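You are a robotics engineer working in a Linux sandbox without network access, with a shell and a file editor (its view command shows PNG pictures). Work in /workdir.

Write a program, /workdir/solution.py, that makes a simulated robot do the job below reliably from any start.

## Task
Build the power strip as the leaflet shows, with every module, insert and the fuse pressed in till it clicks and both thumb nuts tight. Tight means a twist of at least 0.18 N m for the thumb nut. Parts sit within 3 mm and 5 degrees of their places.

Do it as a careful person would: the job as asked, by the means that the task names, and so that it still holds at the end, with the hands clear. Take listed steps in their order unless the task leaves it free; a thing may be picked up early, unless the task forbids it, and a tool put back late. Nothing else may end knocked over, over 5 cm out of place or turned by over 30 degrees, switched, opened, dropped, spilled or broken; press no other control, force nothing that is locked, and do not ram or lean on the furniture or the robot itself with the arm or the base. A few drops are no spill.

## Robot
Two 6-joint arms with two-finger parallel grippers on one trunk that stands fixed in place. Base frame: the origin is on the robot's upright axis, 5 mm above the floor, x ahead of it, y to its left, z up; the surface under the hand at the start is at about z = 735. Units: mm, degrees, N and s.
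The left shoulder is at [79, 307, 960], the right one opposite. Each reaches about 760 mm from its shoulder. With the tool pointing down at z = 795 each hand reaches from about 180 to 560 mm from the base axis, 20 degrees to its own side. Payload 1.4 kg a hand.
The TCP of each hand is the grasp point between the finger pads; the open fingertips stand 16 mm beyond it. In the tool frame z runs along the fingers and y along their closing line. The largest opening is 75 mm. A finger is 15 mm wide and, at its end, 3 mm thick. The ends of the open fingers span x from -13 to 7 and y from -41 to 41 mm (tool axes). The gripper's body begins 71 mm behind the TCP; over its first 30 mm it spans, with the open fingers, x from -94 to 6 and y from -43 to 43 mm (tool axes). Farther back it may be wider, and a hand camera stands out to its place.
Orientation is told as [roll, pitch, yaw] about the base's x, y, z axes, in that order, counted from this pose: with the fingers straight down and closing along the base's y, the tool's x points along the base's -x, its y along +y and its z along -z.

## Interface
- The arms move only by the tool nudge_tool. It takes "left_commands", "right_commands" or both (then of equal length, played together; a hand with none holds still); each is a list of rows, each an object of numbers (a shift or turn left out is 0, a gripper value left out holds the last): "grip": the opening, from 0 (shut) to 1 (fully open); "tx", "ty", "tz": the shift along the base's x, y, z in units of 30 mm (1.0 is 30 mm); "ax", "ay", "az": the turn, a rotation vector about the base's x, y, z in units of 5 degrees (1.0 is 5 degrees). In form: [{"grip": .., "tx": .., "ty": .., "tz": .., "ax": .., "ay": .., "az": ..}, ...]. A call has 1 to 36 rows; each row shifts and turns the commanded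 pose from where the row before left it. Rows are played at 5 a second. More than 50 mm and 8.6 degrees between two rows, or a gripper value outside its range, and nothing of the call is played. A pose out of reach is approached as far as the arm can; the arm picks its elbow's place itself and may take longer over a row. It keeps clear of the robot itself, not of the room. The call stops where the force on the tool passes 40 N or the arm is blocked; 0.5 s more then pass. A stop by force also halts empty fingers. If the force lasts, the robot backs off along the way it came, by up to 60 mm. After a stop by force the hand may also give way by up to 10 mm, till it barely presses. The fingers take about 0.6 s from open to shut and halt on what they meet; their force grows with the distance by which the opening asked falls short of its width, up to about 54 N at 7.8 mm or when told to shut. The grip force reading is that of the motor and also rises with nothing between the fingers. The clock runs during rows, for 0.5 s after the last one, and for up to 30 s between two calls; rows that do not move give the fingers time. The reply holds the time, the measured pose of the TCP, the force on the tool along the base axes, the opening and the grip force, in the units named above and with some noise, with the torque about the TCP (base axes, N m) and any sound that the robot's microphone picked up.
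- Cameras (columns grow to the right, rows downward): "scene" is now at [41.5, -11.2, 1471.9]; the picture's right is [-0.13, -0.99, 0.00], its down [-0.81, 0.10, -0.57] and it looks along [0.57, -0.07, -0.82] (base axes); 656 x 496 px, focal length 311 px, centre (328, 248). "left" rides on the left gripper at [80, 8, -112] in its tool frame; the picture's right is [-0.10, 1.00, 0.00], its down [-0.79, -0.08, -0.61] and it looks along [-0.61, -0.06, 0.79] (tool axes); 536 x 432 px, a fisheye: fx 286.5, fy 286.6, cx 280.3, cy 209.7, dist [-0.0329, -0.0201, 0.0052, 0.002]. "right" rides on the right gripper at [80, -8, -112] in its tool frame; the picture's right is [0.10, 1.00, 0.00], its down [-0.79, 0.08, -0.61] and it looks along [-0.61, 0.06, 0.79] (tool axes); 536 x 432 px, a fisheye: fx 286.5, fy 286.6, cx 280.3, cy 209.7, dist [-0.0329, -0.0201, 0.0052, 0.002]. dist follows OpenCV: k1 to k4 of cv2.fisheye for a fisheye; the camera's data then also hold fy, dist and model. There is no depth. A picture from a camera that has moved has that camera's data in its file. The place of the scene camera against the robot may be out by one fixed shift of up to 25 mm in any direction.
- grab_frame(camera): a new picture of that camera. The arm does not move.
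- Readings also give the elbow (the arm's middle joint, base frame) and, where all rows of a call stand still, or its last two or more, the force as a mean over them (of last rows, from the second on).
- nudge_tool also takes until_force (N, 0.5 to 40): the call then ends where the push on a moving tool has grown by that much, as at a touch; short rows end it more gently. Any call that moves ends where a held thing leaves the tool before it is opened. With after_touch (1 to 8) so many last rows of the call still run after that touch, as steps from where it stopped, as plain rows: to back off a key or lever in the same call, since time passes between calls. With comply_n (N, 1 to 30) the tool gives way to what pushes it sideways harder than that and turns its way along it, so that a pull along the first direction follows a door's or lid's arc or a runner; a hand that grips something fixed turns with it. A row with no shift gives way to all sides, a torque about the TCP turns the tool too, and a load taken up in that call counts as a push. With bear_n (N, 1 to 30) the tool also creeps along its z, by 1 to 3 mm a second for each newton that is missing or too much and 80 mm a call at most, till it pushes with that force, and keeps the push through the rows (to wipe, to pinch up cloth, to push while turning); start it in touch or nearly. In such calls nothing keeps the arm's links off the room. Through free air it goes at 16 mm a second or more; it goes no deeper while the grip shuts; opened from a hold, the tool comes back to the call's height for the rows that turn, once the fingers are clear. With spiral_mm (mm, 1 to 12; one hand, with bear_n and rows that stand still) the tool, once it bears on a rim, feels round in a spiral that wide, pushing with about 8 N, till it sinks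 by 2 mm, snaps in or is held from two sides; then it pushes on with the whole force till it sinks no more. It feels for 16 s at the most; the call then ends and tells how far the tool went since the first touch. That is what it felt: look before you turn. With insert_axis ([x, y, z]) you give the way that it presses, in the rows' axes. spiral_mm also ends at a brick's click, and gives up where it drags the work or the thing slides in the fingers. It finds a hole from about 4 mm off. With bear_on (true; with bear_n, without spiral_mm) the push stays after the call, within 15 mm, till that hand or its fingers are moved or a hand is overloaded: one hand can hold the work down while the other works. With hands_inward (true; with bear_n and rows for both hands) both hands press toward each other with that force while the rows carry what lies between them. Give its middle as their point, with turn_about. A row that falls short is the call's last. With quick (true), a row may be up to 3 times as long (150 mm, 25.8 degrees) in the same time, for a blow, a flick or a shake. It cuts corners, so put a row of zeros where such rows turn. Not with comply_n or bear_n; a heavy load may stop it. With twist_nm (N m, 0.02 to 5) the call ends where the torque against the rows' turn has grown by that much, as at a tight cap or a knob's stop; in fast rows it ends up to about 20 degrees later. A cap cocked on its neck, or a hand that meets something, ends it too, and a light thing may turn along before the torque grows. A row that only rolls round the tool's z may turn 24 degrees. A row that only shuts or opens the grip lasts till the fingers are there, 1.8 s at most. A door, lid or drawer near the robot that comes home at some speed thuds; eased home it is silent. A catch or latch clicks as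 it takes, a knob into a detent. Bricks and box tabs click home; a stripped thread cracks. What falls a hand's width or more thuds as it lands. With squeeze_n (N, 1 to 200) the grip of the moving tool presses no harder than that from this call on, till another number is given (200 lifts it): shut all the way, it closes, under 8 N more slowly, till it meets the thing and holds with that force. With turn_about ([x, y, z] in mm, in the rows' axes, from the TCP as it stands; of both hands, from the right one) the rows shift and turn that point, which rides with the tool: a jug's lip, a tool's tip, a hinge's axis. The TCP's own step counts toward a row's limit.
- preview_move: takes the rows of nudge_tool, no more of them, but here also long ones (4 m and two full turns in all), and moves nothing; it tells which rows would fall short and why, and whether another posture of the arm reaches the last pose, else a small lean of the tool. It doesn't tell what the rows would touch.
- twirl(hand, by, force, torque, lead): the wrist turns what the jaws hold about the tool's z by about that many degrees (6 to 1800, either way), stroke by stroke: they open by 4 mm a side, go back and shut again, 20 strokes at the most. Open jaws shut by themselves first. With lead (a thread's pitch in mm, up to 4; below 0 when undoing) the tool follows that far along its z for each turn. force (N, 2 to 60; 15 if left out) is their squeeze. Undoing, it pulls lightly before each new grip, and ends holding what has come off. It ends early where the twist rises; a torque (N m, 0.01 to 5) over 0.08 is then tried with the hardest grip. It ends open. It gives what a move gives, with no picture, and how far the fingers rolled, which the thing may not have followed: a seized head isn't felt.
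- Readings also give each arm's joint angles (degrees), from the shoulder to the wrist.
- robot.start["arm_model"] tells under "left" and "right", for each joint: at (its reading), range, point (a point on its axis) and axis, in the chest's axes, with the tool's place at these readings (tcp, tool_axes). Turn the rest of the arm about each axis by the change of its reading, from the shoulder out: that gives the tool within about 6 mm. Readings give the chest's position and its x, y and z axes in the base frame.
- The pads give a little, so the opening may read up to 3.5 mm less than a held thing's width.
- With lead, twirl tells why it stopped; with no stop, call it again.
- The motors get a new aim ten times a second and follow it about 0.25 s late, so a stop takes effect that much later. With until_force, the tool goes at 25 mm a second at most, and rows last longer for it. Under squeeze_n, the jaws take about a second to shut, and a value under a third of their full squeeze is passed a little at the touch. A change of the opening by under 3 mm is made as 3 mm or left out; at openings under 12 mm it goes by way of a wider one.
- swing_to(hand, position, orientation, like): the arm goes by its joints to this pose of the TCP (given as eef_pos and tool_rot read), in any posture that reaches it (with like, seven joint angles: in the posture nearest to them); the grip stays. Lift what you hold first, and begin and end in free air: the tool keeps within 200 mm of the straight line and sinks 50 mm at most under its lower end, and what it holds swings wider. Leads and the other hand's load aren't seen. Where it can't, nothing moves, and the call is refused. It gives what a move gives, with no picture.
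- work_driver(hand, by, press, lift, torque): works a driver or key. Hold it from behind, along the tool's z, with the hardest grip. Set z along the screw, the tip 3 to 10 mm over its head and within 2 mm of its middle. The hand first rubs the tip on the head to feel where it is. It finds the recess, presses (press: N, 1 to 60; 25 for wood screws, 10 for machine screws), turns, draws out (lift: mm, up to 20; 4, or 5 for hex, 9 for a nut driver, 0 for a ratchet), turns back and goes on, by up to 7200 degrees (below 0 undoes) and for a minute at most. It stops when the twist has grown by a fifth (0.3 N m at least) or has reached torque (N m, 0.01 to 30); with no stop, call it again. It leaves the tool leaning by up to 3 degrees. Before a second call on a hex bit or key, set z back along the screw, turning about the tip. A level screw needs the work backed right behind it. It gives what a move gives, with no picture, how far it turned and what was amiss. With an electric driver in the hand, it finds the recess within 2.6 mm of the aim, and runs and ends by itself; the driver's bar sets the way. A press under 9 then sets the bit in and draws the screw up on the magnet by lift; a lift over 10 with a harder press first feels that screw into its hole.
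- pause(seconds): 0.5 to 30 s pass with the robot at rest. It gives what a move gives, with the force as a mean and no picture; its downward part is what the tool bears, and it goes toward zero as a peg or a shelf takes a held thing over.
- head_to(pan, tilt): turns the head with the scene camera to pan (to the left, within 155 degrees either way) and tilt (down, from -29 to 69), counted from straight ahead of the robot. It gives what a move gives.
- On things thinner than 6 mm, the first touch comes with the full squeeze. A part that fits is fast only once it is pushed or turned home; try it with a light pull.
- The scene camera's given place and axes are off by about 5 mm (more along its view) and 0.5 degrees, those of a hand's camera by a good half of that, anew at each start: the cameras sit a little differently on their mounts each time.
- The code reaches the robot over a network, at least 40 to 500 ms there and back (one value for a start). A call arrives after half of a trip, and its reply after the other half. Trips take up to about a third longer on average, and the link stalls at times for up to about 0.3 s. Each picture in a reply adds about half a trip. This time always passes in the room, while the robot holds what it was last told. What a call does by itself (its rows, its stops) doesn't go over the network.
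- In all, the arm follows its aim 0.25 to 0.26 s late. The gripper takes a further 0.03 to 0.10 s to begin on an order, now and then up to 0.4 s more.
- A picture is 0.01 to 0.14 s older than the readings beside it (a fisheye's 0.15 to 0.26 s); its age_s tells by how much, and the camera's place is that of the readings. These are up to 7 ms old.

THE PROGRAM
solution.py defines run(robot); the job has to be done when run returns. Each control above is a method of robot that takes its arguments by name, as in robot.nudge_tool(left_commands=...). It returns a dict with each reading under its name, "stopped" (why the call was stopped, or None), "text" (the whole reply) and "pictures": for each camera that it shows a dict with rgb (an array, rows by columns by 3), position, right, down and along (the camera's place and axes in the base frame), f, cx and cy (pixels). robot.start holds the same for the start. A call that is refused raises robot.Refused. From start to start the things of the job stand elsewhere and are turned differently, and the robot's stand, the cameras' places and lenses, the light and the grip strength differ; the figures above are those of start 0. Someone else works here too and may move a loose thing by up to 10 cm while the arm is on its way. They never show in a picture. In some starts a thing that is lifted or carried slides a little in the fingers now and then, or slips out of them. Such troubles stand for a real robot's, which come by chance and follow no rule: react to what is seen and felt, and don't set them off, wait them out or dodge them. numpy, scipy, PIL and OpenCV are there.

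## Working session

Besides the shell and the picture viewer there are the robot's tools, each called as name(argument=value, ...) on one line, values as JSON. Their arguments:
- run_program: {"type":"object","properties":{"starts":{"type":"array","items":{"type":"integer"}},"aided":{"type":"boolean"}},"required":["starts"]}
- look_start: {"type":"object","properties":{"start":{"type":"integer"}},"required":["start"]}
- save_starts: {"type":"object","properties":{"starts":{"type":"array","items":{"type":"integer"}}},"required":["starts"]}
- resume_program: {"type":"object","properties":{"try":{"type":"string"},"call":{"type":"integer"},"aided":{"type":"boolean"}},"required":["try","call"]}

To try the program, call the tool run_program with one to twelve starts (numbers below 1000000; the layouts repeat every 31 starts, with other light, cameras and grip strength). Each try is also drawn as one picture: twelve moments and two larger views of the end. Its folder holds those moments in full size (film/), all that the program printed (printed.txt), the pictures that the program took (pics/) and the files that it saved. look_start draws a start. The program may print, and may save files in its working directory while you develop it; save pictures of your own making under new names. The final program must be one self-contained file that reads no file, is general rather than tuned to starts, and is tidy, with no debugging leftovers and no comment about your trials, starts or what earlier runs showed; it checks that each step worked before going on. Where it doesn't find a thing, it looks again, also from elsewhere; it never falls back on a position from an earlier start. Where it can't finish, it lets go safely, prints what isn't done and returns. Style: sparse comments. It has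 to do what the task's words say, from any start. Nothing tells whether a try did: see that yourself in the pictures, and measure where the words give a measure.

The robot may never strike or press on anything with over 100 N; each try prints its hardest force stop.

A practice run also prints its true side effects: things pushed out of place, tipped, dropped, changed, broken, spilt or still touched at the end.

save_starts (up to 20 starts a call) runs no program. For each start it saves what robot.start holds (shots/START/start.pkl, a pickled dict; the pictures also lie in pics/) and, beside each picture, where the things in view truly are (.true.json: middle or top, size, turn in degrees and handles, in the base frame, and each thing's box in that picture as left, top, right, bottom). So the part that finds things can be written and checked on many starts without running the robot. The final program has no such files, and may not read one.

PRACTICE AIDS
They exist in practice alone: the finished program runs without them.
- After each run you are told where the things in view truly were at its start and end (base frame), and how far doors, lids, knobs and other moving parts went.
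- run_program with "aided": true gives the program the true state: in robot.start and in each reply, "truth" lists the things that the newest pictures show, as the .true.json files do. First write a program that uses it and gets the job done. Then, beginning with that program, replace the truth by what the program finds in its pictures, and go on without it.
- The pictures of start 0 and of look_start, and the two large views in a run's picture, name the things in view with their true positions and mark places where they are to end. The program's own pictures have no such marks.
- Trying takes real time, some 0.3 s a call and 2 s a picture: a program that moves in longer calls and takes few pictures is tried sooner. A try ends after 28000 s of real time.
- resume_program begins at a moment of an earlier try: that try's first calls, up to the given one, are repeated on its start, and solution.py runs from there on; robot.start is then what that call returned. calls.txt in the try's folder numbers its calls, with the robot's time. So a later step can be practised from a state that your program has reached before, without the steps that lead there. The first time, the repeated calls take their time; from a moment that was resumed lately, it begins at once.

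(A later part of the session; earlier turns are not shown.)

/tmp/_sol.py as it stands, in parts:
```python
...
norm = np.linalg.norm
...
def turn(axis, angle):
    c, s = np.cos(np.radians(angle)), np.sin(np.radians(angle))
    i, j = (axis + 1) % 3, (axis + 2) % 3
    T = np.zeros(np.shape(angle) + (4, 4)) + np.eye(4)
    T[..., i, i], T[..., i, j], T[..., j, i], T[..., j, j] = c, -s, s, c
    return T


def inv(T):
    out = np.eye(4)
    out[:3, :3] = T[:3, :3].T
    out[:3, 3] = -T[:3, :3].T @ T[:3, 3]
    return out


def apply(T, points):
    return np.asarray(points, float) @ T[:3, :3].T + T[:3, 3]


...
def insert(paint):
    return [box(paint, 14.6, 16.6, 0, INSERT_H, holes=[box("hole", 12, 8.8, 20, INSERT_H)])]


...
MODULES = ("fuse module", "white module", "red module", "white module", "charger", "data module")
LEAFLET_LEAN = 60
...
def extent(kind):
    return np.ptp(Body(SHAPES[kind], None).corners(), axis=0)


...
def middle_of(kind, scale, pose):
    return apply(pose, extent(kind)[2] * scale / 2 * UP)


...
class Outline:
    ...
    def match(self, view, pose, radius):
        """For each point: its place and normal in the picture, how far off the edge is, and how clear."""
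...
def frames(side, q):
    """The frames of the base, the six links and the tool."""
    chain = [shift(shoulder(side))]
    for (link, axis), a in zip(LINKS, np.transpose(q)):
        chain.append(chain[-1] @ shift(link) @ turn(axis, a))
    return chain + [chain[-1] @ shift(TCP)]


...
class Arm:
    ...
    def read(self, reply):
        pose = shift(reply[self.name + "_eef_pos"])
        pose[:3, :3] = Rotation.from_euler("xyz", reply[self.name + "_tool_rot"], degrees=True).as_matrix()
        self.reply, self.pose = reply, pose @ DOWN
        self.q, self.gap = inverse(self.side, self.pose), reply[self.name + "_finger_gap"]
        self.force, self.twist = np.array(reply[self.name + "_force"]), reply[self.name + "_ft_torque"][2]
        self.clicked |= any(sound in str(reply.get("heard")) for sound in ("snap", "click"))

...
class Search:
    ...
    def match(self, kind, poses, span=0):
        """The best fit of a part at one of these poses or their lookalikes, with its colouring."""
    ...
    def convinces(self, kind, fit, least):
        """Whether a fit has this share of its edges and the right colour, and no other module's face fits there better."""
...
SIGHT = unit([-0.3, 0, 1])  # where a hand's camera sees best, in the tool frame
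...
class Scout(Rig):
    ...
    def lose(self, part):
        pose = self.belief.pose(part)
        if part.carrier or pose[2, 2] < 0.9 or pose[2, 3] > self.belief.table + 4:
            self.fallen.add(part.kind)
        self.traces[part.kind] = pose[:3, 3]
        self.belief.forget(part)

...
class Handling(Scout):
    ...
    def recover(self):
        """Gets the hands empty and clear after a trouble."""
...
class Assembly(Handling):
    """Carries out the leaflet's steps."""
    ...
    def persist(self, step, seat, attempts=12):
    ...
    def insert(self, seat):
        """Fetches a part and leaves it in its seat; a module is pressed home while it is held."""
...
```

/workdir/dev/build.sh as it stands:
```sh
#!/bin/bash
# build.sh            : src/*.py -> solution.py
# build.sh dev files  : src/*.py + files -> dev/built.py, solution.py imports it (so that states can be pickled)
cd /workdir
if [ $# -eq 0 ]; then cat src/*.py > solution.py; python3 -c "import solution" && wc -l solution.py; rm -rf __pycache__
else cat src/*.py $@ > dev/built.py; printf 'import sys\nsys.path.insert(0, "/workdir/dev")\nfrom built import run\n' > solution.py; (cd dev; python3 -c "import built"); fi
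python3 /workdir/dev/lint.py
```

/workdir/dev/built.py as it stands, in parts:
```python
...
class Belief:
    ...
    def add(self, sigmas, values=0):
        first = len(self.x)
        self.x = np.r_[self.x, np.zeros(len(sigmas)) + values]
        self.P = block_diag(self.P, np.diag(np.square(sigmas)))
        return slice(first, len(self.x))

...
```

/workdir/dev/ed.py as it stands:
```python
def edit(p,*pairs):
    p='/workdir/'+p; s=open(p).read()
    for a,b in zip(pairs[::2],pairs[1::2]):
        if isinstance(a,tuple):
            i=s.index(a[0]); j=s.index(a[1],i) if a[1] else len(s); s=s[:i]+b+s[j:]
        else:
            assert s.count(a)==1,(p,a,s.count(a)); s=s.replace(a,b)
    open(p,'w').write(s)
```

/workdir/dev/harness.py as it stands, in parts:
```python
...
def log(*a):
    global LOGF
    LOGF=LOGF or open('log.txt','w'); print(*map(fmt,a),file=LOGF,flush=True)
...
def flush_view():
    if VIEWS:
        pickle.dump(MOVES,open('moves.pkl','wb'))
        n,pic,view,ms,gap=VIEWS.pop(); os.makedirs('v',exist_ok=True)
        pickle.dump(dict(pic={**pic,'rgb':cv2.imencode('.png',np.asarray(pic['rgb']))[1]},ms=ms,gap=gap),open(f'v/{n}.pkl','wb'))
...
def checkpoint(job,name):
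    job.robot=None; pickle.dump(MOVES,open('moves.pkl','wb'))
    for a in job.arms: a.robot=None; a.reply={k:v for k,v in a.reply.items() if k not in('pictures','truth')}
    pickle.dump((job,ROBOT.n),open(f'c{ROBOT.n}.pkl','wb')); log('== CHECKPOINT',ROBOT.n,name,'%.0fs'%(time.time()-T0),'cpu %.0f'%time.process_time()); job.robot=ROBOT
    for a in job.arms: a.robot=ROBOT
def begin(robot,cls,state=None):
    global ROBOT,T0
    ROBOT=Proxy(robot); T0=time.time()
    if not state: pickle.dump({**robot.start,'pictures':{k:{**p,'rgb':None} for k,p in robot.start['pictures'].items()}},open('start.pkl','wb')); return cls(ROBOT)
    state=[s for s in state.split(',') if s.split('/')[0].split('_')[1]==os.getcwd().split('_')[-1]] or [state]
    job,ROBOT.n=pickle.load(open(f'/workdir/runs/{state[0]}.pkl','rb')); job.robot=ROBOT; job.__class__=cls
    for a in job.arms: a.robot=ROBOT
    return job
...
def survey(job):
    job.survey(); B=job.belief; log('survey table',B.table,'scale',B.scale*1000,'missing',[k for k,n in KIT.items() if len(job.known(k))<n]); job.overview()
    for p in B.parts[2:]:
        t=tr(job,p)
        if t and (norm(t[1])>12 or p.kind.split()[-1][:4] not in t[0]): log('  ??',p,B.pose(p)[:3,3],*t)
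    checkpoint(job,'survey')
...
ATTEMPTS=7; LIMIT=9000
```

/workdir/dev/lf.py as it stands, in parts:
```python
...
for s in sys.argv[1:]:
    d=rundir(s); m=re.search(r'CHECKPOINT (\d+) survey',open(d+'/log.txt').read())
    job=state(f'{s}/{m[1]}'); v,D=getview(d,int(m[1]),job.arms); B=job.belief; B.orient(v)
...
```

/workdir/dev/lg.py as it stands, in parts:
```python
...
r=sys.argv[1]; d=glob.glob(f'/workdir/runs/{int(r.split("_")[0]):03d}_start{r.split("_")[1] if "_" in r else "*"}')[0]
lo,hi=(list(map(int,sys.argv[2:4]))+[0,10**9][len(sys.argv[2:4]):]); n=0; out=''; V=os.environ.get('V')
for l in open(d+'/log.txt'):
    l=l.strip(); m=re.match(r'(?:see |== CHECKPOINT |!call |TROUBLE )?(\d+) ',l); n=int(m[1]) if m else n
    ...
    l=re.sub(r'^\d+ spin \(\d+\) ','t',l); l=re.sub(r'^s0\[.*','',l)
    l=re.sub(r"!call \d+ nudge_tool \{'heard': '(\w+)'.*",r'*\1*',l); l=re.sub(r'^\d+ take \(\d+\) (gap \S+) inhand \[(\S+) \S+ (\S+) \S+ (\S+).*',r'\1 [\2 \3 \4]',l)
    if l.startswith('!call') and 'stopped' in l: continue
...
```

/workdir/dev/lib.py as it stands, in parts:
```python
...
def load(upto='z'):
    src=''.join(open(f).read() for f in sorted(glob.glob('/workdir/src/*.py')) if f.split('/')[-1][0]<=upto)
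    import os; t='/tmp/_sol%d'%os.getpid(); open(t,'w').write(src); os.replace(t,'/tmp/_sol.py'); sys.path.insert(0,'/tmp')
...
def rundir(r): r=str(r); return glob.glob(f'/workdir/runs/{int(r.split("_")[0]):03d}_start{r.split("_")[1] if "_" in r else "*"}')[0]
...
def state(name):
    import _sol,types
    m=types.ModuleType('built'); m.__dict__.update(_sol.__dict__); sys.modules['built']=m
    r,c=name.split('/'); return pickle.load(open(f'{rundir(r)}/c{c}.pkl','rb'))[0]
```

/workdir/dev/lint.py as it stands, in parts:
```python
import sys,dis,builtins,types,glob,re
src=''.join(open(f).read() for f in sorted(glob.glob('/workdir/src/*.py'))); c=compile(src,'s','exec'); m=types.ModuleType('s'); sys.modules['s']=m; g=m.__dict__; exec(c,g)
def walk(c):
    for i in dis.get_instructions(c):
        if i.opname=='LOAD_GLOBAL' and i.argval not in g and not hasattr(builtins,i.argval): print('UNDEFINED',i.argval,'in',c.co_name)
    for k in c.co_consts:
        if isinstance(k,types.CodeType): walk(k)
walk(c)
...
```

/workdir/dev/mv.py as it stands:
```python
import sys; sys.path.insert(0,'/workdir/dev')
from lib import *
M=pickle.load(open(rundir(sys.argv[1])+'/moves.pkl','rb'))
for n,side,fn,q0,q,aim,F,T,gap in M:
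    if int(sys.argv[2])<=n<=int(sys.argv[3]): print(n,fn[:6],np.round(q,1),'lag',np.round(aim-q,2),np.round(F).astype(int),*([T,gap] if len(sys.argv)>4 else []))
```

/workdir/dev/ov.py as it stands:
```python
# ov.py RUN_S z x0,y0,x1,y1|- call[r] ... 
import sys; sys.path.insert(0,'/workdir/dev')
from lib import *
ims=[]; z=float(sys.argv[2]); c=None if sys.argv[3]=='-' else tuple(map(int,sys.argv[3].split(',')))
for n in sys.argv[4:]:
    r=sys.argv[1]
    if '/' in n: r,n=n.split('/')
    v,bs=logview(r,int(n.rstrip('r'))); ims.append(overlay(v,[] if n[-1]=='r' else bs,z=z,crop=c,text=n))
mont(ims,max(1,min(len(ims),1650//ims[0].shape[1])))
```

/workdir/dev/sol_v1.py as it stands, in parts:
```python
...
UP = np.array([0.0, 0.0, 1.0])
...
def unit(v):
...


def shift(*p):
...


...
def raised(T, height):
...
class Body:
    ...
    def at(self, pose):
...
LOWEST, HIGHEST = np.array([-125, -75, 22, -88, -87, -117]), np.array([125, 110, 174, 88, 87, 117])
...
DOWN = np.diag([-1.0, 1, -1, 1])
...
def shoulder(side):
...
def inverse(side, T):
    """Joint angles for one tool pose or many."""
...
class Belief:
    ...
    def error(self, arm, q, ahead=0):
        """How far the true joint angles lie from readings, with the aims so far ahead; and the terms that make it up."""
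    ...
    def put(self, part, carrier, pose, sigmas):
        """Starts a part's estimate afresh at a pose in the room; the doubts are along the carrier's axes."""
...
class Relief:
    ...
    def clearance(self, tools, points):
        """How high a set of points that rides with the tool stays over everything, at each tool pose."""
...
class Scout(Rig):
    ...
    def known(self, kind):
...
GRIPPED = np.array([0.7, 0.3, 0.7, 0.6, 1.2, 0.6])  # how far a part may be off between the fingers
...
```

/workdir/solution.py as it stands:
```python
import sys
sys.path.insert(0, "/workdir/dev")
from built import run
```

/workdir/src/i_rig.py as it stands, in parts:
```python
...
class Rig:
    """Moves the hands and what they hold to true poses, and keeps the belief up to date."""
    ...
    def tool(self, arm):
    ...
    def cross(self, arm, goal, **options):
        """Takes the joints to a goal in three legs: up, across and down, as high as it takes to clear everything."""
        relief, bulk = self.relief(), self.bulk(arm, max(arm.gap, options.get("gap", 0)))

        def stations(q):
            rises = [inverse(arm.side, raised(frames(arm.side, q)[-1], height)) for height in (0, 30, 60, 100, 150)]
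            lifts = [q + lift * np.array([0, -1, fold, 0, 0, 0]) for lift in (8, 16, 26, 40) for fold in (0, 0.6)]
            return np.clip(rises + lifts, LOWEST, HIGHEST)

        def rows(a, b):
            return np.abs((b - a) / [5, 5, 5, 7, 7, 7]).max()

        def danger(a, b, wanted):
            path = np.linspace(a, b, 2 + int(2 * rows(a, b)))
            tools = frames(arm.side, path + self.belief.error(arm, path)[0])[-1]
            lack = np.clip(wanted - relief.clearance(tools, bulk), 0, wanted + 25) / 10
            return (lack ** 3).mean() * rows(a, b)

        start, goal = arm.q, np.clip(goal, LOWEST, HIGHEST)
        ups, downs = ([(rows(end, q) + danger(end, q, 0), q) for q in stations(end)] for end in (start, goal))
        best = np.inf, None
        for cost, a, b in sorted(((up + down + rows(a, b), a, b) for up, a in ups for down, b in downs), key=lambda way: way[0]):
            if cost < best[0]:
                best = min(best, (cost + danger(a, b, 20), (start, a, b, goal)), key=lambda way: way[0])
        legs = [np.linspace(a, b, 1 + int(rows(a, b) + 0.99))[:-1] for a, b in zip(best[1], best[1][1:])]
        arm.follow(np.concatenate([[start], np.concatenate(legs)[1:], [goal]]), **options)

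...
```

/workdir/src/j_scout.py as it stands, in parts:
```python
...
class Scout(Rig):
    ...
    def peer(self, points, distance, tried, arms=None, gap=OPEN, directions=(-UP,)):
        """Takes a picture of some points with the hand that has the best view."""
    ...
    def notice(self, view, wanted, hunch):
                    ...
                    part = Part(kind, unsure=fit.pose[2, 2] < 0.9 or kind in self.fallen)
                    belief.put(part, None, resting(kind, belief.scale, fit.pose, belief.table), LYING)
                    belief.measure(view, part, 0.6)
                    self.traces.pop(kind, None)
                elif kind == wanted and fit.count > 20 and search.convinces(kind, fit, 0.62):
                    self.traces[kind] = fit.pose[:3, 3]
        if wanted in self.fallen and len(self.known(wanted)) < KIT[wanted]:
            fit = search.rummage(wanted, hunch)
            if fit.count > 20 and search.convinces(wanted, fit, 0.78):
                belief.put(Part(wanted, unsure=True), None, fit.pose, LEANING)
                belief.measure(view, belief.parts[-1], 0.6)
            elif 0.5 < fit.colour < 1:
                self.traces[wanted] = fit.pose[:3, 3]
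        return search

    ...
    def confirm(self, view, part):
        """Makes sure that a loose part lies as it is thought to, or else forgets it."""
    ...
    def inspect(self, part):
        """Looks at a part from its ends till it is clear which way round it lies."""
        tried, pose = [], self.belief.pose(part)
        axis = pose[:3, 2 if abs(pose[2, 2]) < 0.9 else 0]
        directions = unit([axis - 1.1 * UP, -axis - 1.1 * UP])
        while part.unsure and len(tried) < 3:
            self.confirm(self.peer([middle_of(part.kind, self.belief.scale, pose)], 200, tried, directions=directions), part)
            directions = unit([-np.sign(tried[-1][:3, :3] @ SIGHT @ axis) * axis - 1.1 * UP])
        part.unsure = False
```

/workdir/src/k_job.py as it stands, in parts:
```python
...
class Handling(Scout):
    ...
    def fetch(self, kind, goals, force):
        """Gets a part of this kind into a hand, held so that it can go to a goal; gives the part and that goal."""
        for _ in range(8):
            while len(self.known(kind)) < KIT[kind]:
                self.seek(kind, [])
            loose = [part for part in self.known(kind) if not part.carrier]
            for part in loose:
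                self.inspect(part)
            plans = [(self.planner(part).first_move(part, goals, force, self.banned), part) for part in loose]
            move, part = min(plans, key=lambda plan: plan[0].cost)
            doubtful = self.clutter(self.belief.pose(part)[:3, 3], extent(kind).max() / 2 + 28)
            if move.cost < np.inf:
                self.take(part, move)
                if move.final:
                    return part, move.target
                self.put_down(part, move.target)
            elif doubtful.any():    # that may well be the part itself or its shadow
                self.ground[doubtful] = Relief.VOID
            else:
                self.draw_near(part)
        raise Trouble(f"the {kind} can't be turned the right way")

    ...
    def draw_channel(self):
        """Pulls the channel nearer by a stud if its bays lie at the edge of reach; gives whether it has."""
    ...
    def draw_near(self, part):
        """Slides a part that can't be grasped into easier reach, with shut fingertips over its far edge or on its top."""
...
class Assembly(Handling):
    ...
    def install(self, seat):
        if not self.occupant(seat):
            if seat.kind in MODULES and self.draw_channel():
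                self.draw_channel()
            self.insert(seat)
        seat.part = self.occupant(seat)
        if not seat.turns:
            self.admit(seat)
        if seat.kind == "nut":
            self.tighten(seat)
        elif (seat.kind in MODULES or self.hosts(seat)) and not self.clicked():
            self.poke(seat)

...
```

View /tmp/a.png

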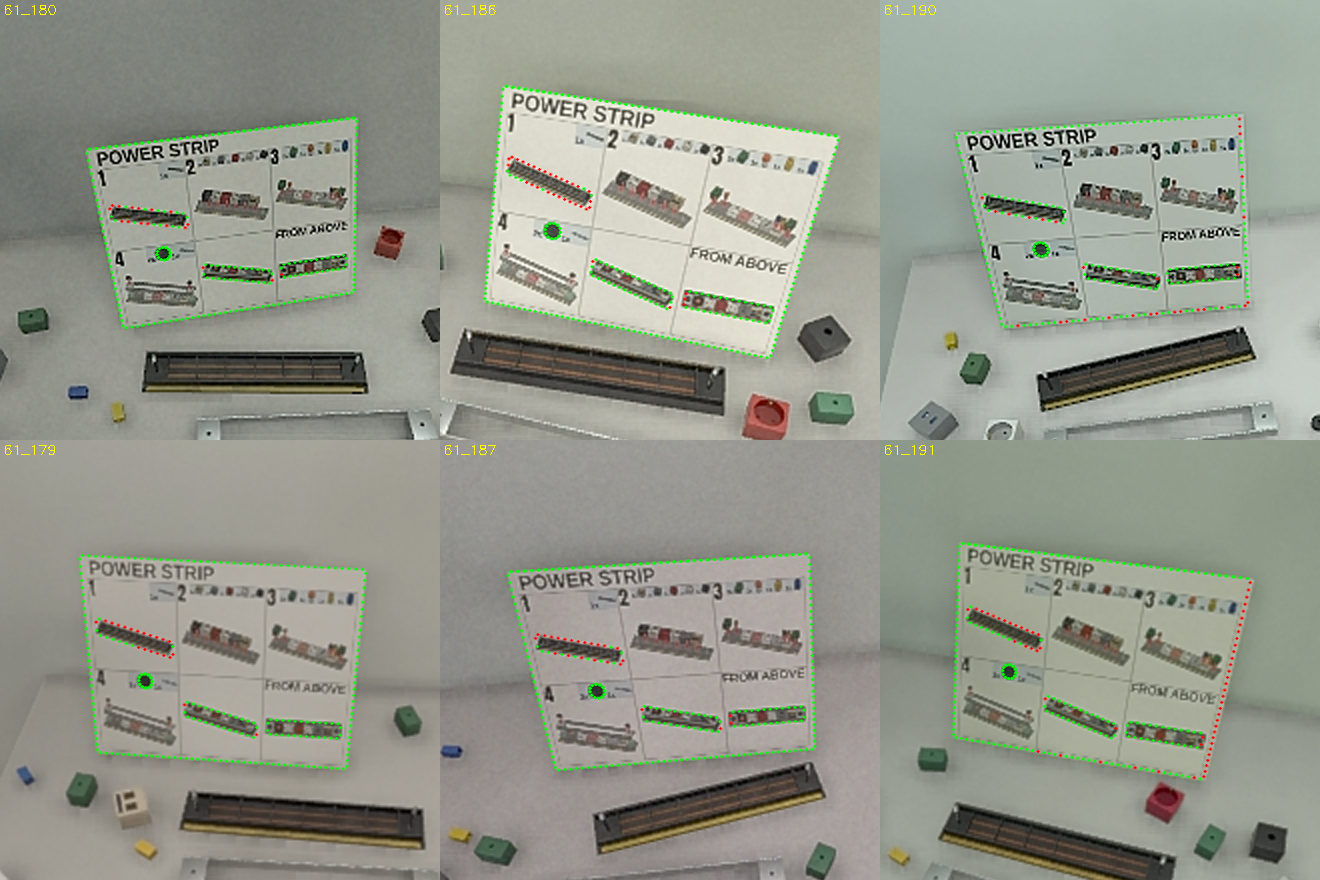

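```bash
cd /workdir && export OMP_NUM_THREADS=1; python3 dev/ov.py 64_204 0.8 - 147 196 205 228 252 254
```

```text
(no output)
```

View /tmp/a.png

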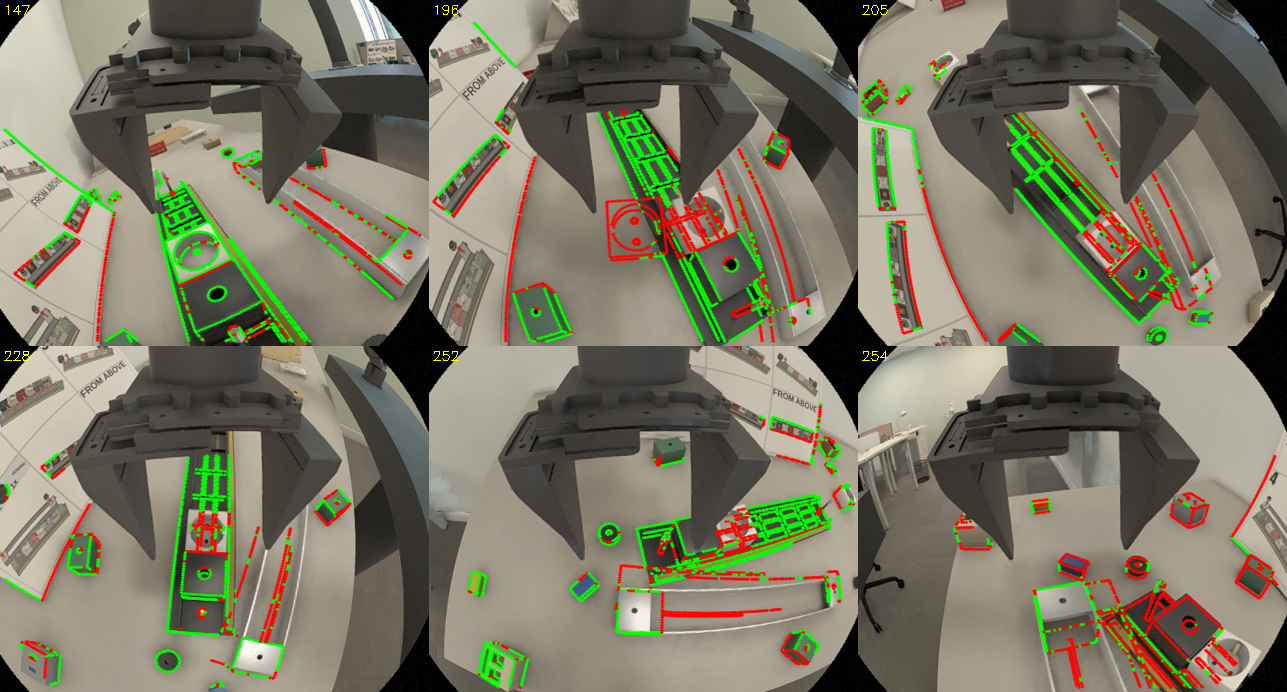

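```bash
cd /workdir && export OMP_NUM_THREADS=1; cat > dev/sc.py <<'E'
import sys,os,re; sys.path.insert(0,'/workdir/dev')
from lib import *
R=[]
for d in sorted(glob.glob('/workdir/runs/0[3456]*_start*')):
    if not os.path.exists(d+'/moves.pkl'): continue
    L=open(d+'/log.txt').read().split('\n'); M=pickle.load(open(d+'/moves.pkl','rb'))
    for i,l in enumerate(L):
        m=re.match(r'TROUBLE (\d+) the (left|right) arm stopped short: stopped in row (\d+).*left the tool',l)
        if not m: continue
        n=int(m[1]); side=1 if m[2]=='left' else -1
        prev=[x for x in L[:i] if re.match(r'\d+ take',x)]
        if not prev: continue
        kind=re.match(r'\d+ take (.*?) (left|right)',prev[-1])[1]
        nx=[x for x in L[i:] if re.match(r'\d+ take '+kind,x)]
        a=[x for x in M if x[0]<n and x[1]==side]; b=[x for x in M if x[0]>=n and x[1]==side]
        if not a or not b: continue
        P0=frames(side,a[-1][4])[-1][:3,3]; P1=frames(side,b[0][4])[-1][:3,3]
        t=float(re.search(r'at \[\S+ \S+ (\S+)\]',prev[-1])[1])
        F=np.array(re.search(r'at \[(\S+) (\S+)',nx[0]).groups(),float) if nx else np.full(2,np.nan)
        R.append((kind,d[-12:].replace('start',''),int(m[3]),round(norm((P1-P0)[:2])),round(P1[2]-t),np.round(norm(F-P1[:2]))))
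for k in sorted({r[0] for r in R}): print(k,' | '.join('%s r%d gone%d h%d D%.0f'%r[1:] for r in R if r[0]==k))
E
python3 dev/sc.py; python3 dev/lg.py 064_192 397 420 | cut -c1-500 | head -4; python3 dev/mv.py 64_192 400 412
```

```text
blue insert 061_187 r14 gone193 h278 Dnan
charger /039_34 r4 gone7 h209 D26 | /039_34 r24 gone66 h54 D12 | /040_64 r7 gone2 h81 Dnan | 045_100 r8 gone2 h90 D8 | 051_104 r7 gone2 h83 D1 | 061_189 r9 gone1 h91 D6
cover /040_75 r7 gone3 h65 D79 | /045_99 r4 gone67 h108 D101
data module 060_169 r7 gone2 h86 D21 | 064_192 r6 gone2 h76 D3
end block 051_108 r6 gone1 h65 D637 | 051_127 r8 gone95 h85 D81 | 051_131 r8 gone2 h79 Dnan | 061_179 r3 gone1 h56 D414
fuse 051_104 r8 gone3 h74 D91 | 064_192 r10 gone138 h157 Dnan
fuse module s/035_0 r17 gone197 h119 D38 | /040_81 r6 gone2 h81 D18 | /040_82 r13 gone164 h110 D18 | 060_172 r7 gone2 h83 D12 | 060_172 r6 gone2 h80 D11 | 061_185 r7 gone4 h75 D7 | 061_185 r12 gone3 h96 D37 | 061_187 r9 gone3 h102 D17 | 064_192 r8 gone3 h91 D10 | 064_220 r7 gone212 h122 D115 | 064_220 r31 gone10 h50 D6
nut s/036_5 r20 gone33 h55 Dnan | s/036_5 r14 gone20 h55 Dnan | s/036_5 r2 gone6 h59 Dnan | s/036_5 r14 gone21 h56 Dnan | /040_82 r13 gone24 h71 Dnan | 045_111 r18 gone17 h60 D431 | /045_95 r16 gone22 h66 D182 | /045_97 r13 gone21 h67 D410 | 051_107 r22 gone20 h62 D242 | 051_128 r22 gone18 h66 D388 | /053_25 r15 gone19 h61 D256 | /053_27 r17 gone21 h67 D176 | /053_69 r17 gone33 h53 D446 | 060_167 r17 gone19 h68 D151 | 060_176 r4 gone12 h64 Dnan | 060_176 r4 gone11 h68 Dnan | 060_176 r1 gone8 h59 Dnan | 060_177 r21 gone20 h64 D399
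red module /040_73 r6 gone2 h77 D8 | /045_99 r6 gone1 h77 D14 | 051_131 r10 gone2 h96 D9 | /053_24 r7 gone2 h94 D16 | 060_172 r5 gone50 h150 D162
white module s/035_9 r12 gone110 h108 D704 | 051_127 r1 gone2 h53 D10 | 060_169 r5 gone2 h75 D12 | 060_176 r11 gone99 h125 D637 | 064_204 r23 gone207 h100 D7

397 take fuse right at [621 -369 739] w 16.5 lean 27 -> 27 [376 136 739] stage 16.9 s2[-.7 -.4 -.6] gap 15.5 [-1 .4 .2]
TROUBLE 407 the right arm stopped short: stopped in row 10 (right hand): the held thing left the tool 407 recover 414 seek fuse
TROUBLE 416 no hand can look at [ 807. -157.  741.] 416 recover
401 glide [ -9.2  66.6  49.5  36.3 -14.5 -24.3] lag [ 0.25  1.15  0.16 -0.45 -0.31 -0.38] [ 1 -1  1]
402 settle [ -9.6  68.6  50.1  33.7 -14.6 -24.4] lag [-0.05  0.85  0.86 -0.84 -0.43 -0.33] [ 2 -1  1]
403 settle [ -9.4  68.4  50.7  33.2 -14.7 -24.4] lag [-0.05  0.96  0.49 -0.63 -0.31 -0.31] [-3  0  2]
404 take [ -9.5  68.4  50.6  33.2 -14.8 -24.5] lag [ 0.07  0.93  0.61 -0.56 -0.17 -0.24] [0 0 1]
405 glide [ -9.3  65.2  43.6  43.5 -14.7 -24.1] lag [ 0.08 -1.28 -0.51  0.65  0.29  0.15] [ 0  0 -1]
408 relax [  4.3  50.7  54.9  41.9 -14.3 -23.1] lag [ 0.14  0.    0.01 -0.   -0.03 -0.06] [-2 -1  0]
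409 recove [  4.4  50.7  54.9  41.9 -14.3 -23.1] lag [ 0.03 -0.    0.03 -0.01 -0.04 -0.06] [-1  0  0]
410 glide [  4.5  52.8  41.   53.8 -14.3 -23.1] lag [ 0.16  1.23 -1.44  0.95  0.45  0.39] [-3 -1 -1]
411 cross [-42.9   7.8  96.4  76.2  -0.3  -3.1] lag [-0.03 -1.07  0.85 -0.6   0.28  0.17] [ 1 -1  1]
```

```bash
cd /workdir && export OMP_NUM_THREADS=1; python3 - <<'E'
import sys; sys.path.insert(0,'dev')
from ed import edit
edit('src/i_rig.py','''        """Takes the joints to a goal in three legs: up, across and down, as high as it takes to clear everything."""
        relief, bulk = self.relief(), self.bulk(arm, max(arm.gap, options.get("gap", 0)))

        def stations(q):
            rises = [inverse(arm.side, raised(frames(arm.side, q)[-1], height)) for height in (0, 30, 60, 100, 150)]
            lifts = [q + lift * np.array([0, -1, fold, 0, 0, 0]) for lift in (8, 16, 26, 40) for fold in (0, 0.6)]
            return np.clip(rises + lifts, LOWEST, HIGHEST)
''','''        """Takes the joints to a goal in three legs that clear everything: up or back, across, and down. Loads go low."""
        relief, bulk = self.relief(), self.bulk(arm, max(arm.gap, options.get("gap", 0)))
        ceiling = relief.table + 100 if self.load(arm) else np.inf

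        def stations(q):
            pose = frames(arm.side, q)[-1]
            back = unit((shoulder(arm.side) - pose[:3, 3]) * [1, 1, 0])
            steps = np.r_[np.outer([0, 30, 60, 100, 150], UP), np.outer([50, 100, 160, 230], back) + 30 * UP]
            lifts = [q + lift * np.array([0, -1, fold, 0, 0, 0]) for lift in (8, 16, 26, 40) for fold in (0, 0.6)]
            return np.clip([*inverse(arm.side, shift(steps) @ pose), *lifts], LOWEST, HIGHEST)
''','''            return (lack ** 3).mean() * rows(a, b)
''','''            return (lack ** 3 + np.maximum(tools[:, 2, 3] - ceiling, 0) / 50).mean() * rows(a, b)
''')
E
cat > dev/cr.py <<'E'
import sys,os,re; sys.path.insert(0,'/workdir/dev')
from lib import *
import importlib.util,_sol
sp=importlib.util.spec_from_file_location('old','/workdir/dev/sol_v1.py'); old=importlib.util.module_from_spec(sp); sys.modules['old']=old; sp.loader.exec_module(old)
out=[]
for s in sys.argv[1:]:
    d=rundir(s); L=open(d+'/log.txt').read(); M=pickle.load(open(d+'/moves.pkl','rb'))
    cps=[int(x) for x in re.findall(r'CHECKPOINT (\d+)',L)]
    for n,kind in [(int(m[2]),m[1]) for m in re.finditer(r'\n\d+ take (.*?) (?:left|right) at.*\n(?:   .*\n)*?   (\d+) take \(',L)]:
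        mv=[x for x in M if x[0]>n][0]
        if mv[2]!='cross': continue
        job=state(f'{s}/{max(c for c in cps if c<n)}'); arm=job.arms[mv[1]<0]; arm.q=arm.aim=mv[3]; arm.gap=mv[8]; B=job.belief
        P=[p for p in job.known(kind) if not p.carrier]
        if not P: continue
        B.put(P[0],arm,job.tool(arm)@DOWN@shift(0,0,-40),GRIPPED); res=[]
        for f in (old.Rig.cross,Rig.cross):
            arm.follow=lambda path,**k: res.append((len(path),frames(arm.side,path)[-1][:,2,3].max()-B.table,job.relief().clearance(frames(arm.side,path+B.error(arm,path)[0])[-1],job.bulk(arm,arm.gap))[2:-2].min(initial=99),1000*(time.time()-t)))
            t=time.time(); f(job,arm,mv[4])
        out.append(np.ravel(res))
out=np.array(out); print(len(out),'mean',out.mean(0)); print(np.round(out[np.argsort(-out[:,1])[:14]]).astype(int)); print(np.round(out[np.argsort(out[:,6]-out[:,2].clip(max=20))[:6]]).astype(int))
E
python3 dev/cr.py 64_218 64_210 64_221 64_220 64_193
```

```text
106 mean [ 17.65 161.69  26.07  66.39  17.63 129.6   15.78 109.08]
[[ 24 478  40 177  33 109  17 236]
 [ 19 280  20 108  25 132  10 209]
 [ 16 249  41  56  16 141  17 100]
 [ 17 249  60  55  16 110  20  62]
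 [ 17 245  38  63  17 138   9 123]
 [ 20 244  57  60  18 142  16 102]
 [ 16 244  34  59  15 135  18 104]
 [ 19 242  39  58  19 133  22 151]
 [ 19 239  54  57  19 138  15 157]
 [ 23 235  50  62  22 120  12 136]
 [ 20 234  33  65  21 144  11 125]
 [ 15 231  57  64  15 128  15 105]
 [ 17 228  50  57  17 125  10 103]
 [ 18 221  15  87  18 183   9 162]]
[[ 23 131  20  61  22 110  -5  70]
 [ 33 197  36  74  31 127   6 228]
 [ 10 141  24  56  10 141   6  69]
 [  9 161  35  59   8 131   6  81]
 [ 22 196  29  65  20 124   7 122]
 [ 29 138  37  61  29 123   8 190]]
```

```bash
cd /workdir && export OMP_NUM_THREADS=1; python3 - <<'E'
import sys; sys.path.insert(0,'dev')
from ed import edit
edit('src/i_rig.py','relief.table + 100 if','relief.table + 130 if','(lack ** 3 + np.max','(2 * lack ** 3 + np.max')
E
python3 dev/cr.py 64_218 64_210 64_221 64_220 64_193; sed -n 100,215p src/f_belief.py
```

```text
106 mean [ 17.65 161.69  26.07  65.05  17.82 136.09  20.56  78.24]
[[ 24 478  40 167  33 121  17 209]
 [ 19 280  20 109  25 136  10 219]
 [ 16 249  41  56  16 141  17  67]
 [ 17 249  60  57  16 110  20  64]
 [ 17 245  38  63  17 138   9  78]
 [ 20 244  57  61  18 142  16  68]
 [ 16 244  34  57  15 135  18  63]
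 [ 19 242  39  61  19 133  22  75]
 [ 19 239  54  60  19 144  32 103]
 [ 23 235  50  67  22 145  12  94]
 [ 20 234  33  61  20 184  18  99]
 [ 15 231  57  61  16 156  26  72]
 [ 17 228  50  59  17 130  16  68]
 [ 18 221  15  85  20 184  14 122]]
[[ 17 245  38  63  17 138   9  78]
 [ 12 158  19  80  12 144   9  95]
 [ 19 280  20 109  25 136  10 219]
 [ 14 147  14  79  14 138   4  84]
 [ 13 143  35  72  13 135  11  84]
 [ 23 235  50  67  22 145  12  94]]
        return pose, J

    def base(self, carrier):
        """A carrier's pose, its derivatives, and along which axes places on it grow with the kit's scale."""
        if isinstance(carrier, Arm):
            return *self.tool(carrier), np.zeros(3)
        if carrier is not None:
            return *self.place(carrier), np.ones(3)
        J = np.zeros((6, len(self.x)))
        J[2, self.slots["table"]] = 1
        return shift(0, 0, self.table), J, UP

    def place(self, part):
        base, J, grows = self.base(part.carrier)
        reach = part.local[:3, 3] * grows
        pose = base @ shift(reach * (self.scale - 1)) @ part.local
        J = carried(J, base[:3, 3], pose[:3, 3])
        J[:3, self.slots["scale"]] += (base[:3, :3] @ reach)[:, None]
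        if part.slots:
            J[:, part.slots] = np.kron(np.eye(2), base[:3, :3])
        return pose, J

    def pose(self, part):
        return self.place(part)[0]

    def body(self, part):
        solids = finger_solids(part.carrier.gap) if part.kind == "fingers" else SHAPES[part.kind]
        return Body(solids, self.pose(part), 1.0 if part.kind in UNSCALED else self.scale)

    def bodies(self, *without):
        return [self.body(part) for part in self.parts if part not in without]

    def occupied(self, point):
        """Whether a point lies well inside one of the small parts."""
        return any(norm(middle_of(part.kind, self.scale, self.pose(part)) - point) < extent(part.kind).min() / 2
                   for part in self.parts if extent(part.kind).max() < 100)

    def assembly(self, part):
        """A part's body with all that it carries, and the bodies of everything else."""
        body, riders = self.body(part), [each for each in self.parts if each.carrier is part]
        body.riders = [self.body(each) for each in riders]
        return body, self.bodies(part, *riders)

    def put(self, part, carrier, pose, sigmas):
        """Starts a part's estimate afresh at a pose in the room; the doubts are along the carrier's axes."""
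        if part.slots is None:
            part.slots = self.add(sigmas)
        if part not in self.parts:
            self.parts.append(part)
        base, _, grows = self.base(carrier)
        part.carrier, part.local = carrier, inv(base) @ pose
        part.local[:3, 3] /= 1 + grows * (self.scale - 1)
        self.P[part.slots], self.P[:, part.slots] = 0, 0
        self.P[part.slots, part.slots] = np.diag(np.square(sigmas))

    def forget(self, part):
        self.parts = [each for each in self.parts if each is not part]

    def age(self, arm):
        """What the arm's model leaves unexplained changes as the arm moves on, most of all when it is stretched."""
        slots, kept = self.slots[arm]["drift"], np.exp(-np.sqrt(np.abs(arm.q - self.postures[arm]).max() / 60))
        gain, bend = self.error(arm, arm.q)[1][:2]
        stretch = np.clip((np.abs(bend) + 5 * norm(gain[:, :3], axis=1)).max() / FLAWS["cap"][0] - 0.8, 0, 1)
        self.x[slots] *= kept
        self.P[slots] *= kept
        self.P[:, slots] *= kept
        self.P[slots, slots] += np.diag(FLAWS["drift"][1] + stretch * np.array([5, 5, 1.5, 0, 0, 0.4])) ** 2 * (1 - kept ** 2)
        self.postures[arm] = arm.q

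    def orient(self, view):
        """Brings a view's pose up to date and gives its derivatives."""
        view.pose, J = self.camera(view)
        view.screens = [self.body(Part("fingers", np.eye(4), view.arm))] if view.arm else []
        return J

    def expect(self, view, part):
        """The derivatives of where a part seems to be in a view."""
        Jc, (pose, J) = self.orient(view), self.place(part)
        H = J - carried(Jc, view.eye, pose[:3, 3])
        if part.kind == "fingers":
            view.screens = []
        if part.kind not in UNSCALED:
            H[:3, self.slots["scale"]] -= (pose[:3, 3] - view.eye)[:, None] / self.scale
        return H

    def measure(self, view, part, least, doubts=()):
        """Fits a part where it is expected and, if this share of its edges is there, learns from the fit.

        Unless it fits well, the doubts are added, and stay if they make it fit clearly better."""
        H, (body, others), best = self.expect(view, part), self.assembly(part), None
        ray = np.r_[body.pose[:3, 3] - view.eye, 0, 0, 0] * 0.3 / np.ptp(body.bounds(), axis=0).max()    # sizes are a little off
        plenty, fewest = (0.86, 150) if part.kind == "channel" else (least + 0.1, 15)
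        for factor, handicap in ((0, 0), (1, 0.05), (4, 0.08)):
            P = self.P.copy()
            for slots, sigmas in doubts:
                P[slots, slots] += np.diag(sigmas) ** 2 * factor ** 2
            S = H @ P @ H.T + np.diag([0.05] * 3 + [0.02] * 3) ** 2 + np.outer(ray, ray)
            fit = locate(view, body, S, others)
            step = offset(body.pose, fit.pose)
            score = fit.share - handicap - (step @ np.linalg.solve(S, step) > 40)
            if not best or score > best[0]:
                best = score, fit, P, S, step
            end_on = part.carrier is view.arm and fit.expected < 25    # so few edges would fit almost any tilt
            if score > (least if end_on else plenty) or not doubts or fit.expected < fewest:
                break
        score, fit, P, S, step = best
        fit.good = score >= least
        if fit.good:
            link = P @ H.T
            self.x += link @ np.linalg.solve(S, step)
            P -= link @ np.linalg.solve(np.eye(6) + fit.info @ S, fit.info) @ link.T
            self.P = (P + P.T) / 2
            for each in self.parts:
                each.local, self.x[each.slots] = moved(each.local, self.x[each.slots]), 0
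        return fit
```

```bash
cd /workdir && export OMP_NUM_THREADS=1; python3 - <<'E'
import glob,re,os
R={}
for d in sorted(glob.glob('/workdir/runs/0[456]*_start*')):
    if not os.path.exists(d+'/log.txt'): continue
    L=open(d+'/log.txt').read().split('\n'); fallen=False; on=not any('survey' in l for l in L)
    for i,l in enumerate(L):
        on|='CHECKPOINT' in l
        m=re.match(r'\d+ seek (.*)',l)
        if not m or not on: continue
        S=[(j,x.split()) for j,x in enumerate(L[i:i+150]) if re.match(r'\s+see \d+ '+m[1]+' \d',x)]
        if len(S)<2: continue
        k=2+len(m[1].split()); ok=not all('BAD' in s[1] for s in S[1:3])
        R.setdefault(m[1] if 'module' not in m[1] and m[1]!='charger' else 'module',[]).append((int(S[0][1][k+1]),S[0][1][k][1:],'' if ok else 'X'))
for k,v in R.items(): print(k,' '.join('%d/%s%s'%x for x in sorted(v)))
E
```

```text
fuse 10/.86X 10/.86X 11/.86X 33/.90 35/.96 39/.79
module 19/.86 21/.96X 21/.96X 21/.96X 24/.80X 25/.86X 45/.85 46/.87 53/.86 55/.75 55/.90 58/.79 59/.99 60/.95 61/.84 62/.88 63/.85 65/.96 65/.96 72/.88 74/.92X 74/.99 75/.88 75/.98 75/.99 78/.00 78/.82 79/.98 80/.93 80/.97 81/.99 82/.80 82/.99 84/.97 85/.94 86/.88 86/.92 86/.94 87/.94 89/.92 90/.99 92/.92 92/.99 93/.91 93/.94 93/.96 94/.97 96/.89 96/.94 96/.94 97/.83X 97/.95 98/.91 99/.89 100/.86 100/.91 100/.91 100/.95 101/.90 102/.94 102/.96 103/.87X 103/.92 103/.99 104/.00 104/.93 106/.93 107/.94 110/.81X 114/.90 114/.99 115/.92 122/.99 123/.85 123/.93 131/.90 135/.98 140/.99 141/.99 147/.98 150/.85 150/.97 151/.99 152/.96 157/.97 158/.98 187/.97
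yellow insert 35/.95 35/.95 35/.95 36/.97 36/.97 36/.97 36/.97 36/.97 36/.97 37/.00 37/.00 37/.00 37/.00 37/.00 37/.00 37/.00 37/.00 43/.91 47/.00 47/.00 47/.00 52/.91 56/.95
cover 56/.68 61/.60 69/.77
end block 71/.90 79/.98 80/.00 81/.00 84/.00
blue insert 22/.78X 31/.82 33/.89 35/.97 36/.00 37/.00 37/.00 39/.00 40/.00 40/.84 41/.00 41/.00 42/.00 42/.87 45/.00 47/.95 48/.92 51/.97 58/.00<stdin>:10: SyntaxWarning: invalid escape sequence '\d'
```

```bash
cd /workdir && export OMP_NUM_THREADS=1; python3 - <<'E'
import sys; sys.path.insert(0,'dev')
from ed import edit
edit('src/j_scout.py','if fit.count > 20 and search.convinces(wanted, fit, 0.78):','if fit.count > 1.4 * extent(wanted).min() and search.convinces(wanted, fit, 0.78):',
'''        while part.unsure and len(tried) < 3:
            self.confirm(self.peer([middle_of(part.kind, self.belief.scale, pose)], 200, tried, directions=directions), part)
            directions = unit([-np.sign(tried[-1][:3, :3] @ SIGHT @ axis) * axis - 1.1 * UP])
        part.unsure = False
''','''        try:
            while part.unsure and len(tried) < 3:
                self.confirm(self.peer([middle_of(part.kind, self.belief.scale, pose)], 200, tried, directions=directions), part)
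                directions = unit([-np.sign(tried[-1][:3, :3] @ SIGHT @ axis) * axis - 1.1 * UP])
        finally:
            part.unsure = False
''')
edit('src/k_job.py','''            loose = [part for part in self.known(kind) if not part.carrier]
''','''            loose = [part for part in self.known(kind) if not part.carrier]
            loose = [part for part in loose if norm((self.belief.pose(part) - goals[0][0])[:2, 3]) < 70] or loose
''','if seat.kind in MODULES and self.draw_channel():','if seat.kind in set(MODULES) - self.fallen and self.draw_channel():    # a fallen one may lie on the channel')
E
python3 - <<'E'
import sys; sys.path.insert(0,'/workdir/dev')
from lib import *
import re
n=re.findall(r'CHECKPOINT (\d+) end',open(rundir('64_192')+'/log.txt').read())[0]
job=state('64_192/'+n); B=job.belief; p=job.known('fuse')[0]
L=B.pose(job.known('leaflet')[0])@turn(0,-LEAFLET_LEAN); print(apply(inv(L),B.pose(p)[:3,3]))
job.approach=lambda *a:print('approach',a[1].name) or sys.exit()
try: job.draw_near(p)
except Trouble as t: print(t)
E
python3 dev/ov.py 64_192 1 - 414r 416; grep -n "force on the tool" -B3 -A3 runs/064_start221/log.txt | cut -c1-170 | head -12
```

```text
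[395.55  17.81   5.28]
approach right
124-   192 press (1) F19 [-0.9 0.8 5.5]
125-   193 press (1) F22 [-0.9 -0.1 4.9]
126-   194 press (1) F25 [2.2 -1.5 3.9]
127:   !call 195 nudge_tool {'stopped': 'stopped in row 2 (left hand): the force on the tool passed its limit at 44 N (the readings are from after the stop); the commande
128:TROUBLE 196 the left arm stopped short: stopped in row 2 (left hand): the force on the tool passed its limit at 44 N (the readings are from after the stop); the comma
129-   199 admit (0) 0.0 [-5.3 6.3 0.8] 1
130-== CHECKPOINT 199 fuse module 650s cpu 88
131-   199 draw_channel (0)
```

View /tmp/a.png

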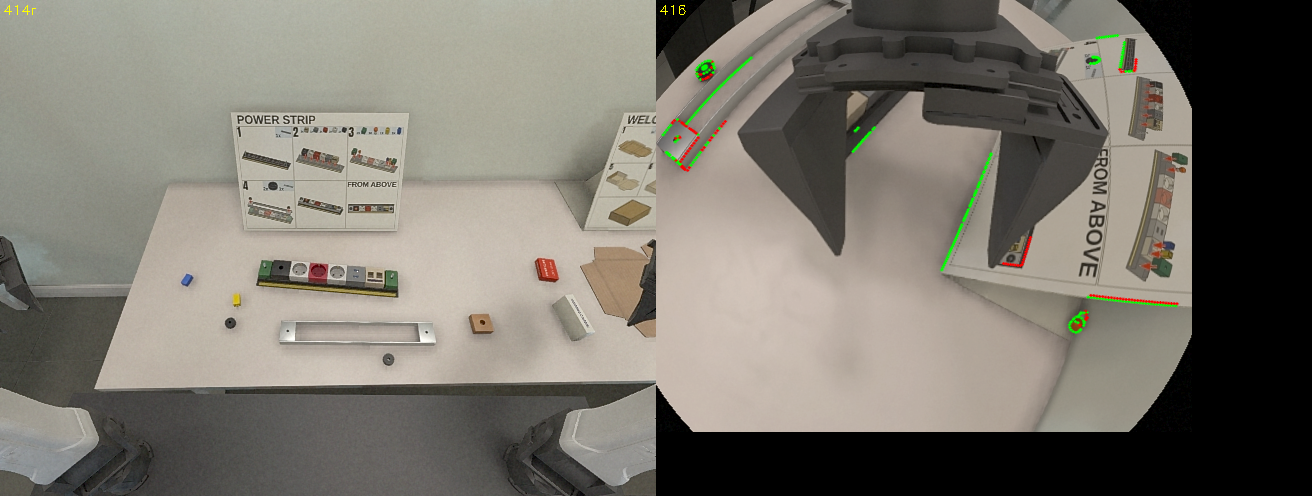

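```bash
cd /workdir && export OMP_NUM_THREADS=1; sed -n 134,138p runs/064_start204/calls.txt
cat > /tmp/go.py <<'E'
def run(robot):
    job=begin(robot,Assembly,'064_start204/c126'); ROBOT.n=136
    for a in job.arms: a.read(robot.start); a.aim=a.q
    job.parked={job.arms[1]}
    p=max(job.known('white module'),key=lambda p:job.belief.pose(p)[1,3]); job.lose(p); job.fallen.add(p.kind); job.traces[p.kind]=job.tool(job.arms[0])[:3,3]; job.recover()
    try: job.persist(job.install,job.seats[1],ATTEMPTS); job.persist(job.install,job.seats[2],ATTEMPTS)
    except Exception: log(traceback.format_exc())
    flush_view(); log('END',ROBOT.n)
E
dev/build.sh dev/harness.py /tmp/go.py
```

```text
134 334.0 s nudge_tool
135 338.9 s nudge_tool
136 339.8 s swing_to
137 341.0 s nudge_tool
138 342.2 s nudge_tool
```

resume_program(try="064_start204", call=136, aided=true)

```text
start 204: the program ran to its end; ended at 473 s after 59 calls; force stops 0; side effects: none; picture: runs/065_start204/film.png
truly, at the start (base frame, mm): module channel middle [482.0, 112.0, 764.0], turned -98.0 degrees; end block middle [583.0, 232.0, 752.0], turned -165.0 degrees; end block middle [255.0, 93.0, 752.0], turned -48.0 degrees; strip cover middle [344.0, 152.0, 747.0], turned -101.0 degrees; fuse module middle [364.0, -358.0, 755.0], turned 172.0 degrees; mains module middle [494.0, 380.0, 755.0], turned 174.0 degrees; mains module middle [641.0, -245.0, 755.0], turned -2.0 degrees; mains module middle [484.0, -173.0, 755.0], turned -81.0 degrees; charger module middle [607.0, 397.0, 755.0], turned 4.0 degrees; data module middle [285.0, 465.0, 755.0], turned 160.0 degrees; data insert middle [385.0, 361.0, 744.0], turned -51.0 degrees; data insert middle [390.0, 514.0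, 744.0], turned -8.0 degrees; fuse carrier middle [577.0, -196.0, 745.0], turned -25.0 degrees; thumb nut middle [449.0, 329.0, 744.0], turned 158.0 degrees; thumb nut middle [304.0, -115.0, 744.0], turned -92.0 degrees; paper clips middle [393.0, -467.0, 758.0], turned -18.0 degrees
truly, at the end (base frame, mm): module channel middle [482.0, 112.0, 764.0], turned -98.0 degrees; end block middle [583.0, 232.0, 752.0], turned -165.0 degrees; end block middle [255.0, 93.0, 752.0], turned -48.0 degrees; strip cover middle [344.0, 152.0, 747.0], turned -101.0 degrees; fuse module middle [497.0, 227.0, 761.0], turned 82.0 degrees; mains module middle [491.0, 181.0, 760.0], turned 82.0 degrees; mains module middle [485.0, 135.0, 760.0], turned 82.0 degrees; charger module middle [607.0, 397.0, 755.0], turned 4.0 degrees; data module middle [285.0, 465.0, 755.0], turned 160.0 degrees; data insert middle [385.0, 361.0, 744.0], turned -51.0 degrees; data insert middle [390.0, 514.0, 744.0], turned -8.0 degrees; fuse carrier middle [577.0, -196.0, 745.0], turned -25.0 degrees; thumb nut middle [449.0, 329.0, 744.0], turned 158.0 degrees; thumb nut middle [304.0, -115.0, 744.0], turned -92.0 degrees; power strip leaflet middle [700.0, 91.0, 870.0], turned -98.0 degrees; fuse block middle [282.0, -246.0, 747.0], turned -98.0 degrees
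```

```bash
cd /workdir && d=$(ls -d runs/*_start204 | tail -1); echo $d; python3 dev/lg.py $(basename $d | sed 's/start//') | cut -c1-700
```

```text
runs/065_start204
 136 recover 143 seek white
147 take white left at [495 168 749] w 43.4 lean 4 -> -12 [496 180 743] final 5.6 s2[-.2 .8 .8] gap 42.4 [-.1 .8 .1] s2[.1 .4 0] 163L[-.7 -.7 10.2] F10[-.6 -.3 5.3] F13[.8 .1 4.5] *snap* F16[.5 .1 .4] 170 admit (0) 0 [-5.3 .1 -1.2] 0
170 take red right at [645 -247 738] w 43.4 lean 42 -> 42 [490 135 743] final 10.3 @174 red .90 163 [3.3 .8 .8] s3[-3.2 .8 -2.4] gap 42.6 [-1.6 .5 -.1] @182 red .73 93 [.1 -1.4 -.1] s2[-.7 -.5 -1.8] 187L[-.3 .7 12.8] F10[-.5 -.5 7.9] F10[.3 1.2 4.8] F13[-1.5 .4 5.5] *snap* F16[-2.5 -1 1.3] 195 admit (0) 0 [-5.1 .1 -1] 0 END 195
```

```bash
cd /workdir && export OMP_NUM_THREADS=1; cat > dev/inject.py <<'E'
# practice only: opens the fingers during a carry, to exercise the recovery
RNG=np.random.default_rng(); DROP=[]; BUDGET=[0]
_cross=Rig.cross
def cross(self,arm,goal,**o):
    if self.load(arm) and BUDGET[0] and sys._getframe(2).f_code.co_name in('insert','put_down') and (sys._getframe(2).f_code.co_name=='insert' or RNG.random()<.5): DROP.append(1); BUDGET[0]=0
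    return _cross(self,arm,goal,**o)
Rig.cross=cross
class Dropper:
    def __init__(s,r): s.r=r
    def __getattr__(s,k): return getattr(s.r,k)
    def nudge_tool(s,**kw):
        if not DROP: return s.r.nudge_tool(**kw)
        DROP.clear(); key=[k for k in kw if k.endswith('_commands')][0]; rows=kw[key]; k=RNG.integers(min(28,max(1,len(rows)-3)))
        rows=rows[:k+3]; rows[k]['grip']=1.0
        out=dict(s.r.nudge_tool(**{key:rows+[{},{'grip':0.0},{},{},{}]})); out['stopped']=f'stopped in row {k}: INJECTED left the tool'; return out
def run(robot):
    job=begin(Dropper(robot),Assembly)
    try:
        survey(job)
        Assembly.tighten=lambda s,seat:None
        for seat in job.seats:
            BUDGET[0]=RNG.random()<(.4 if seat.kind in MODULES else .75)
            try: job.persist(job.install,seat,ATTEMPTS)
            except Trouble:
                log('FAILED',seat.kind); checkpoint(job,'failed')
                if seat.kind in MODULES+('cover','nut','end block'): break
                job.recover()
            checkpoint(job,seat.kind)
    except Exception: log(traceback.format_exc())
    flush_view(); log('END',ROBOT.n,'%.0fs'%(time.time()-T0),'undone',[s.kind for s in job.seats if not s.done])
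E
dev/build.sh dev/harness.py dev/inject.py
```

```text
(no output)
```

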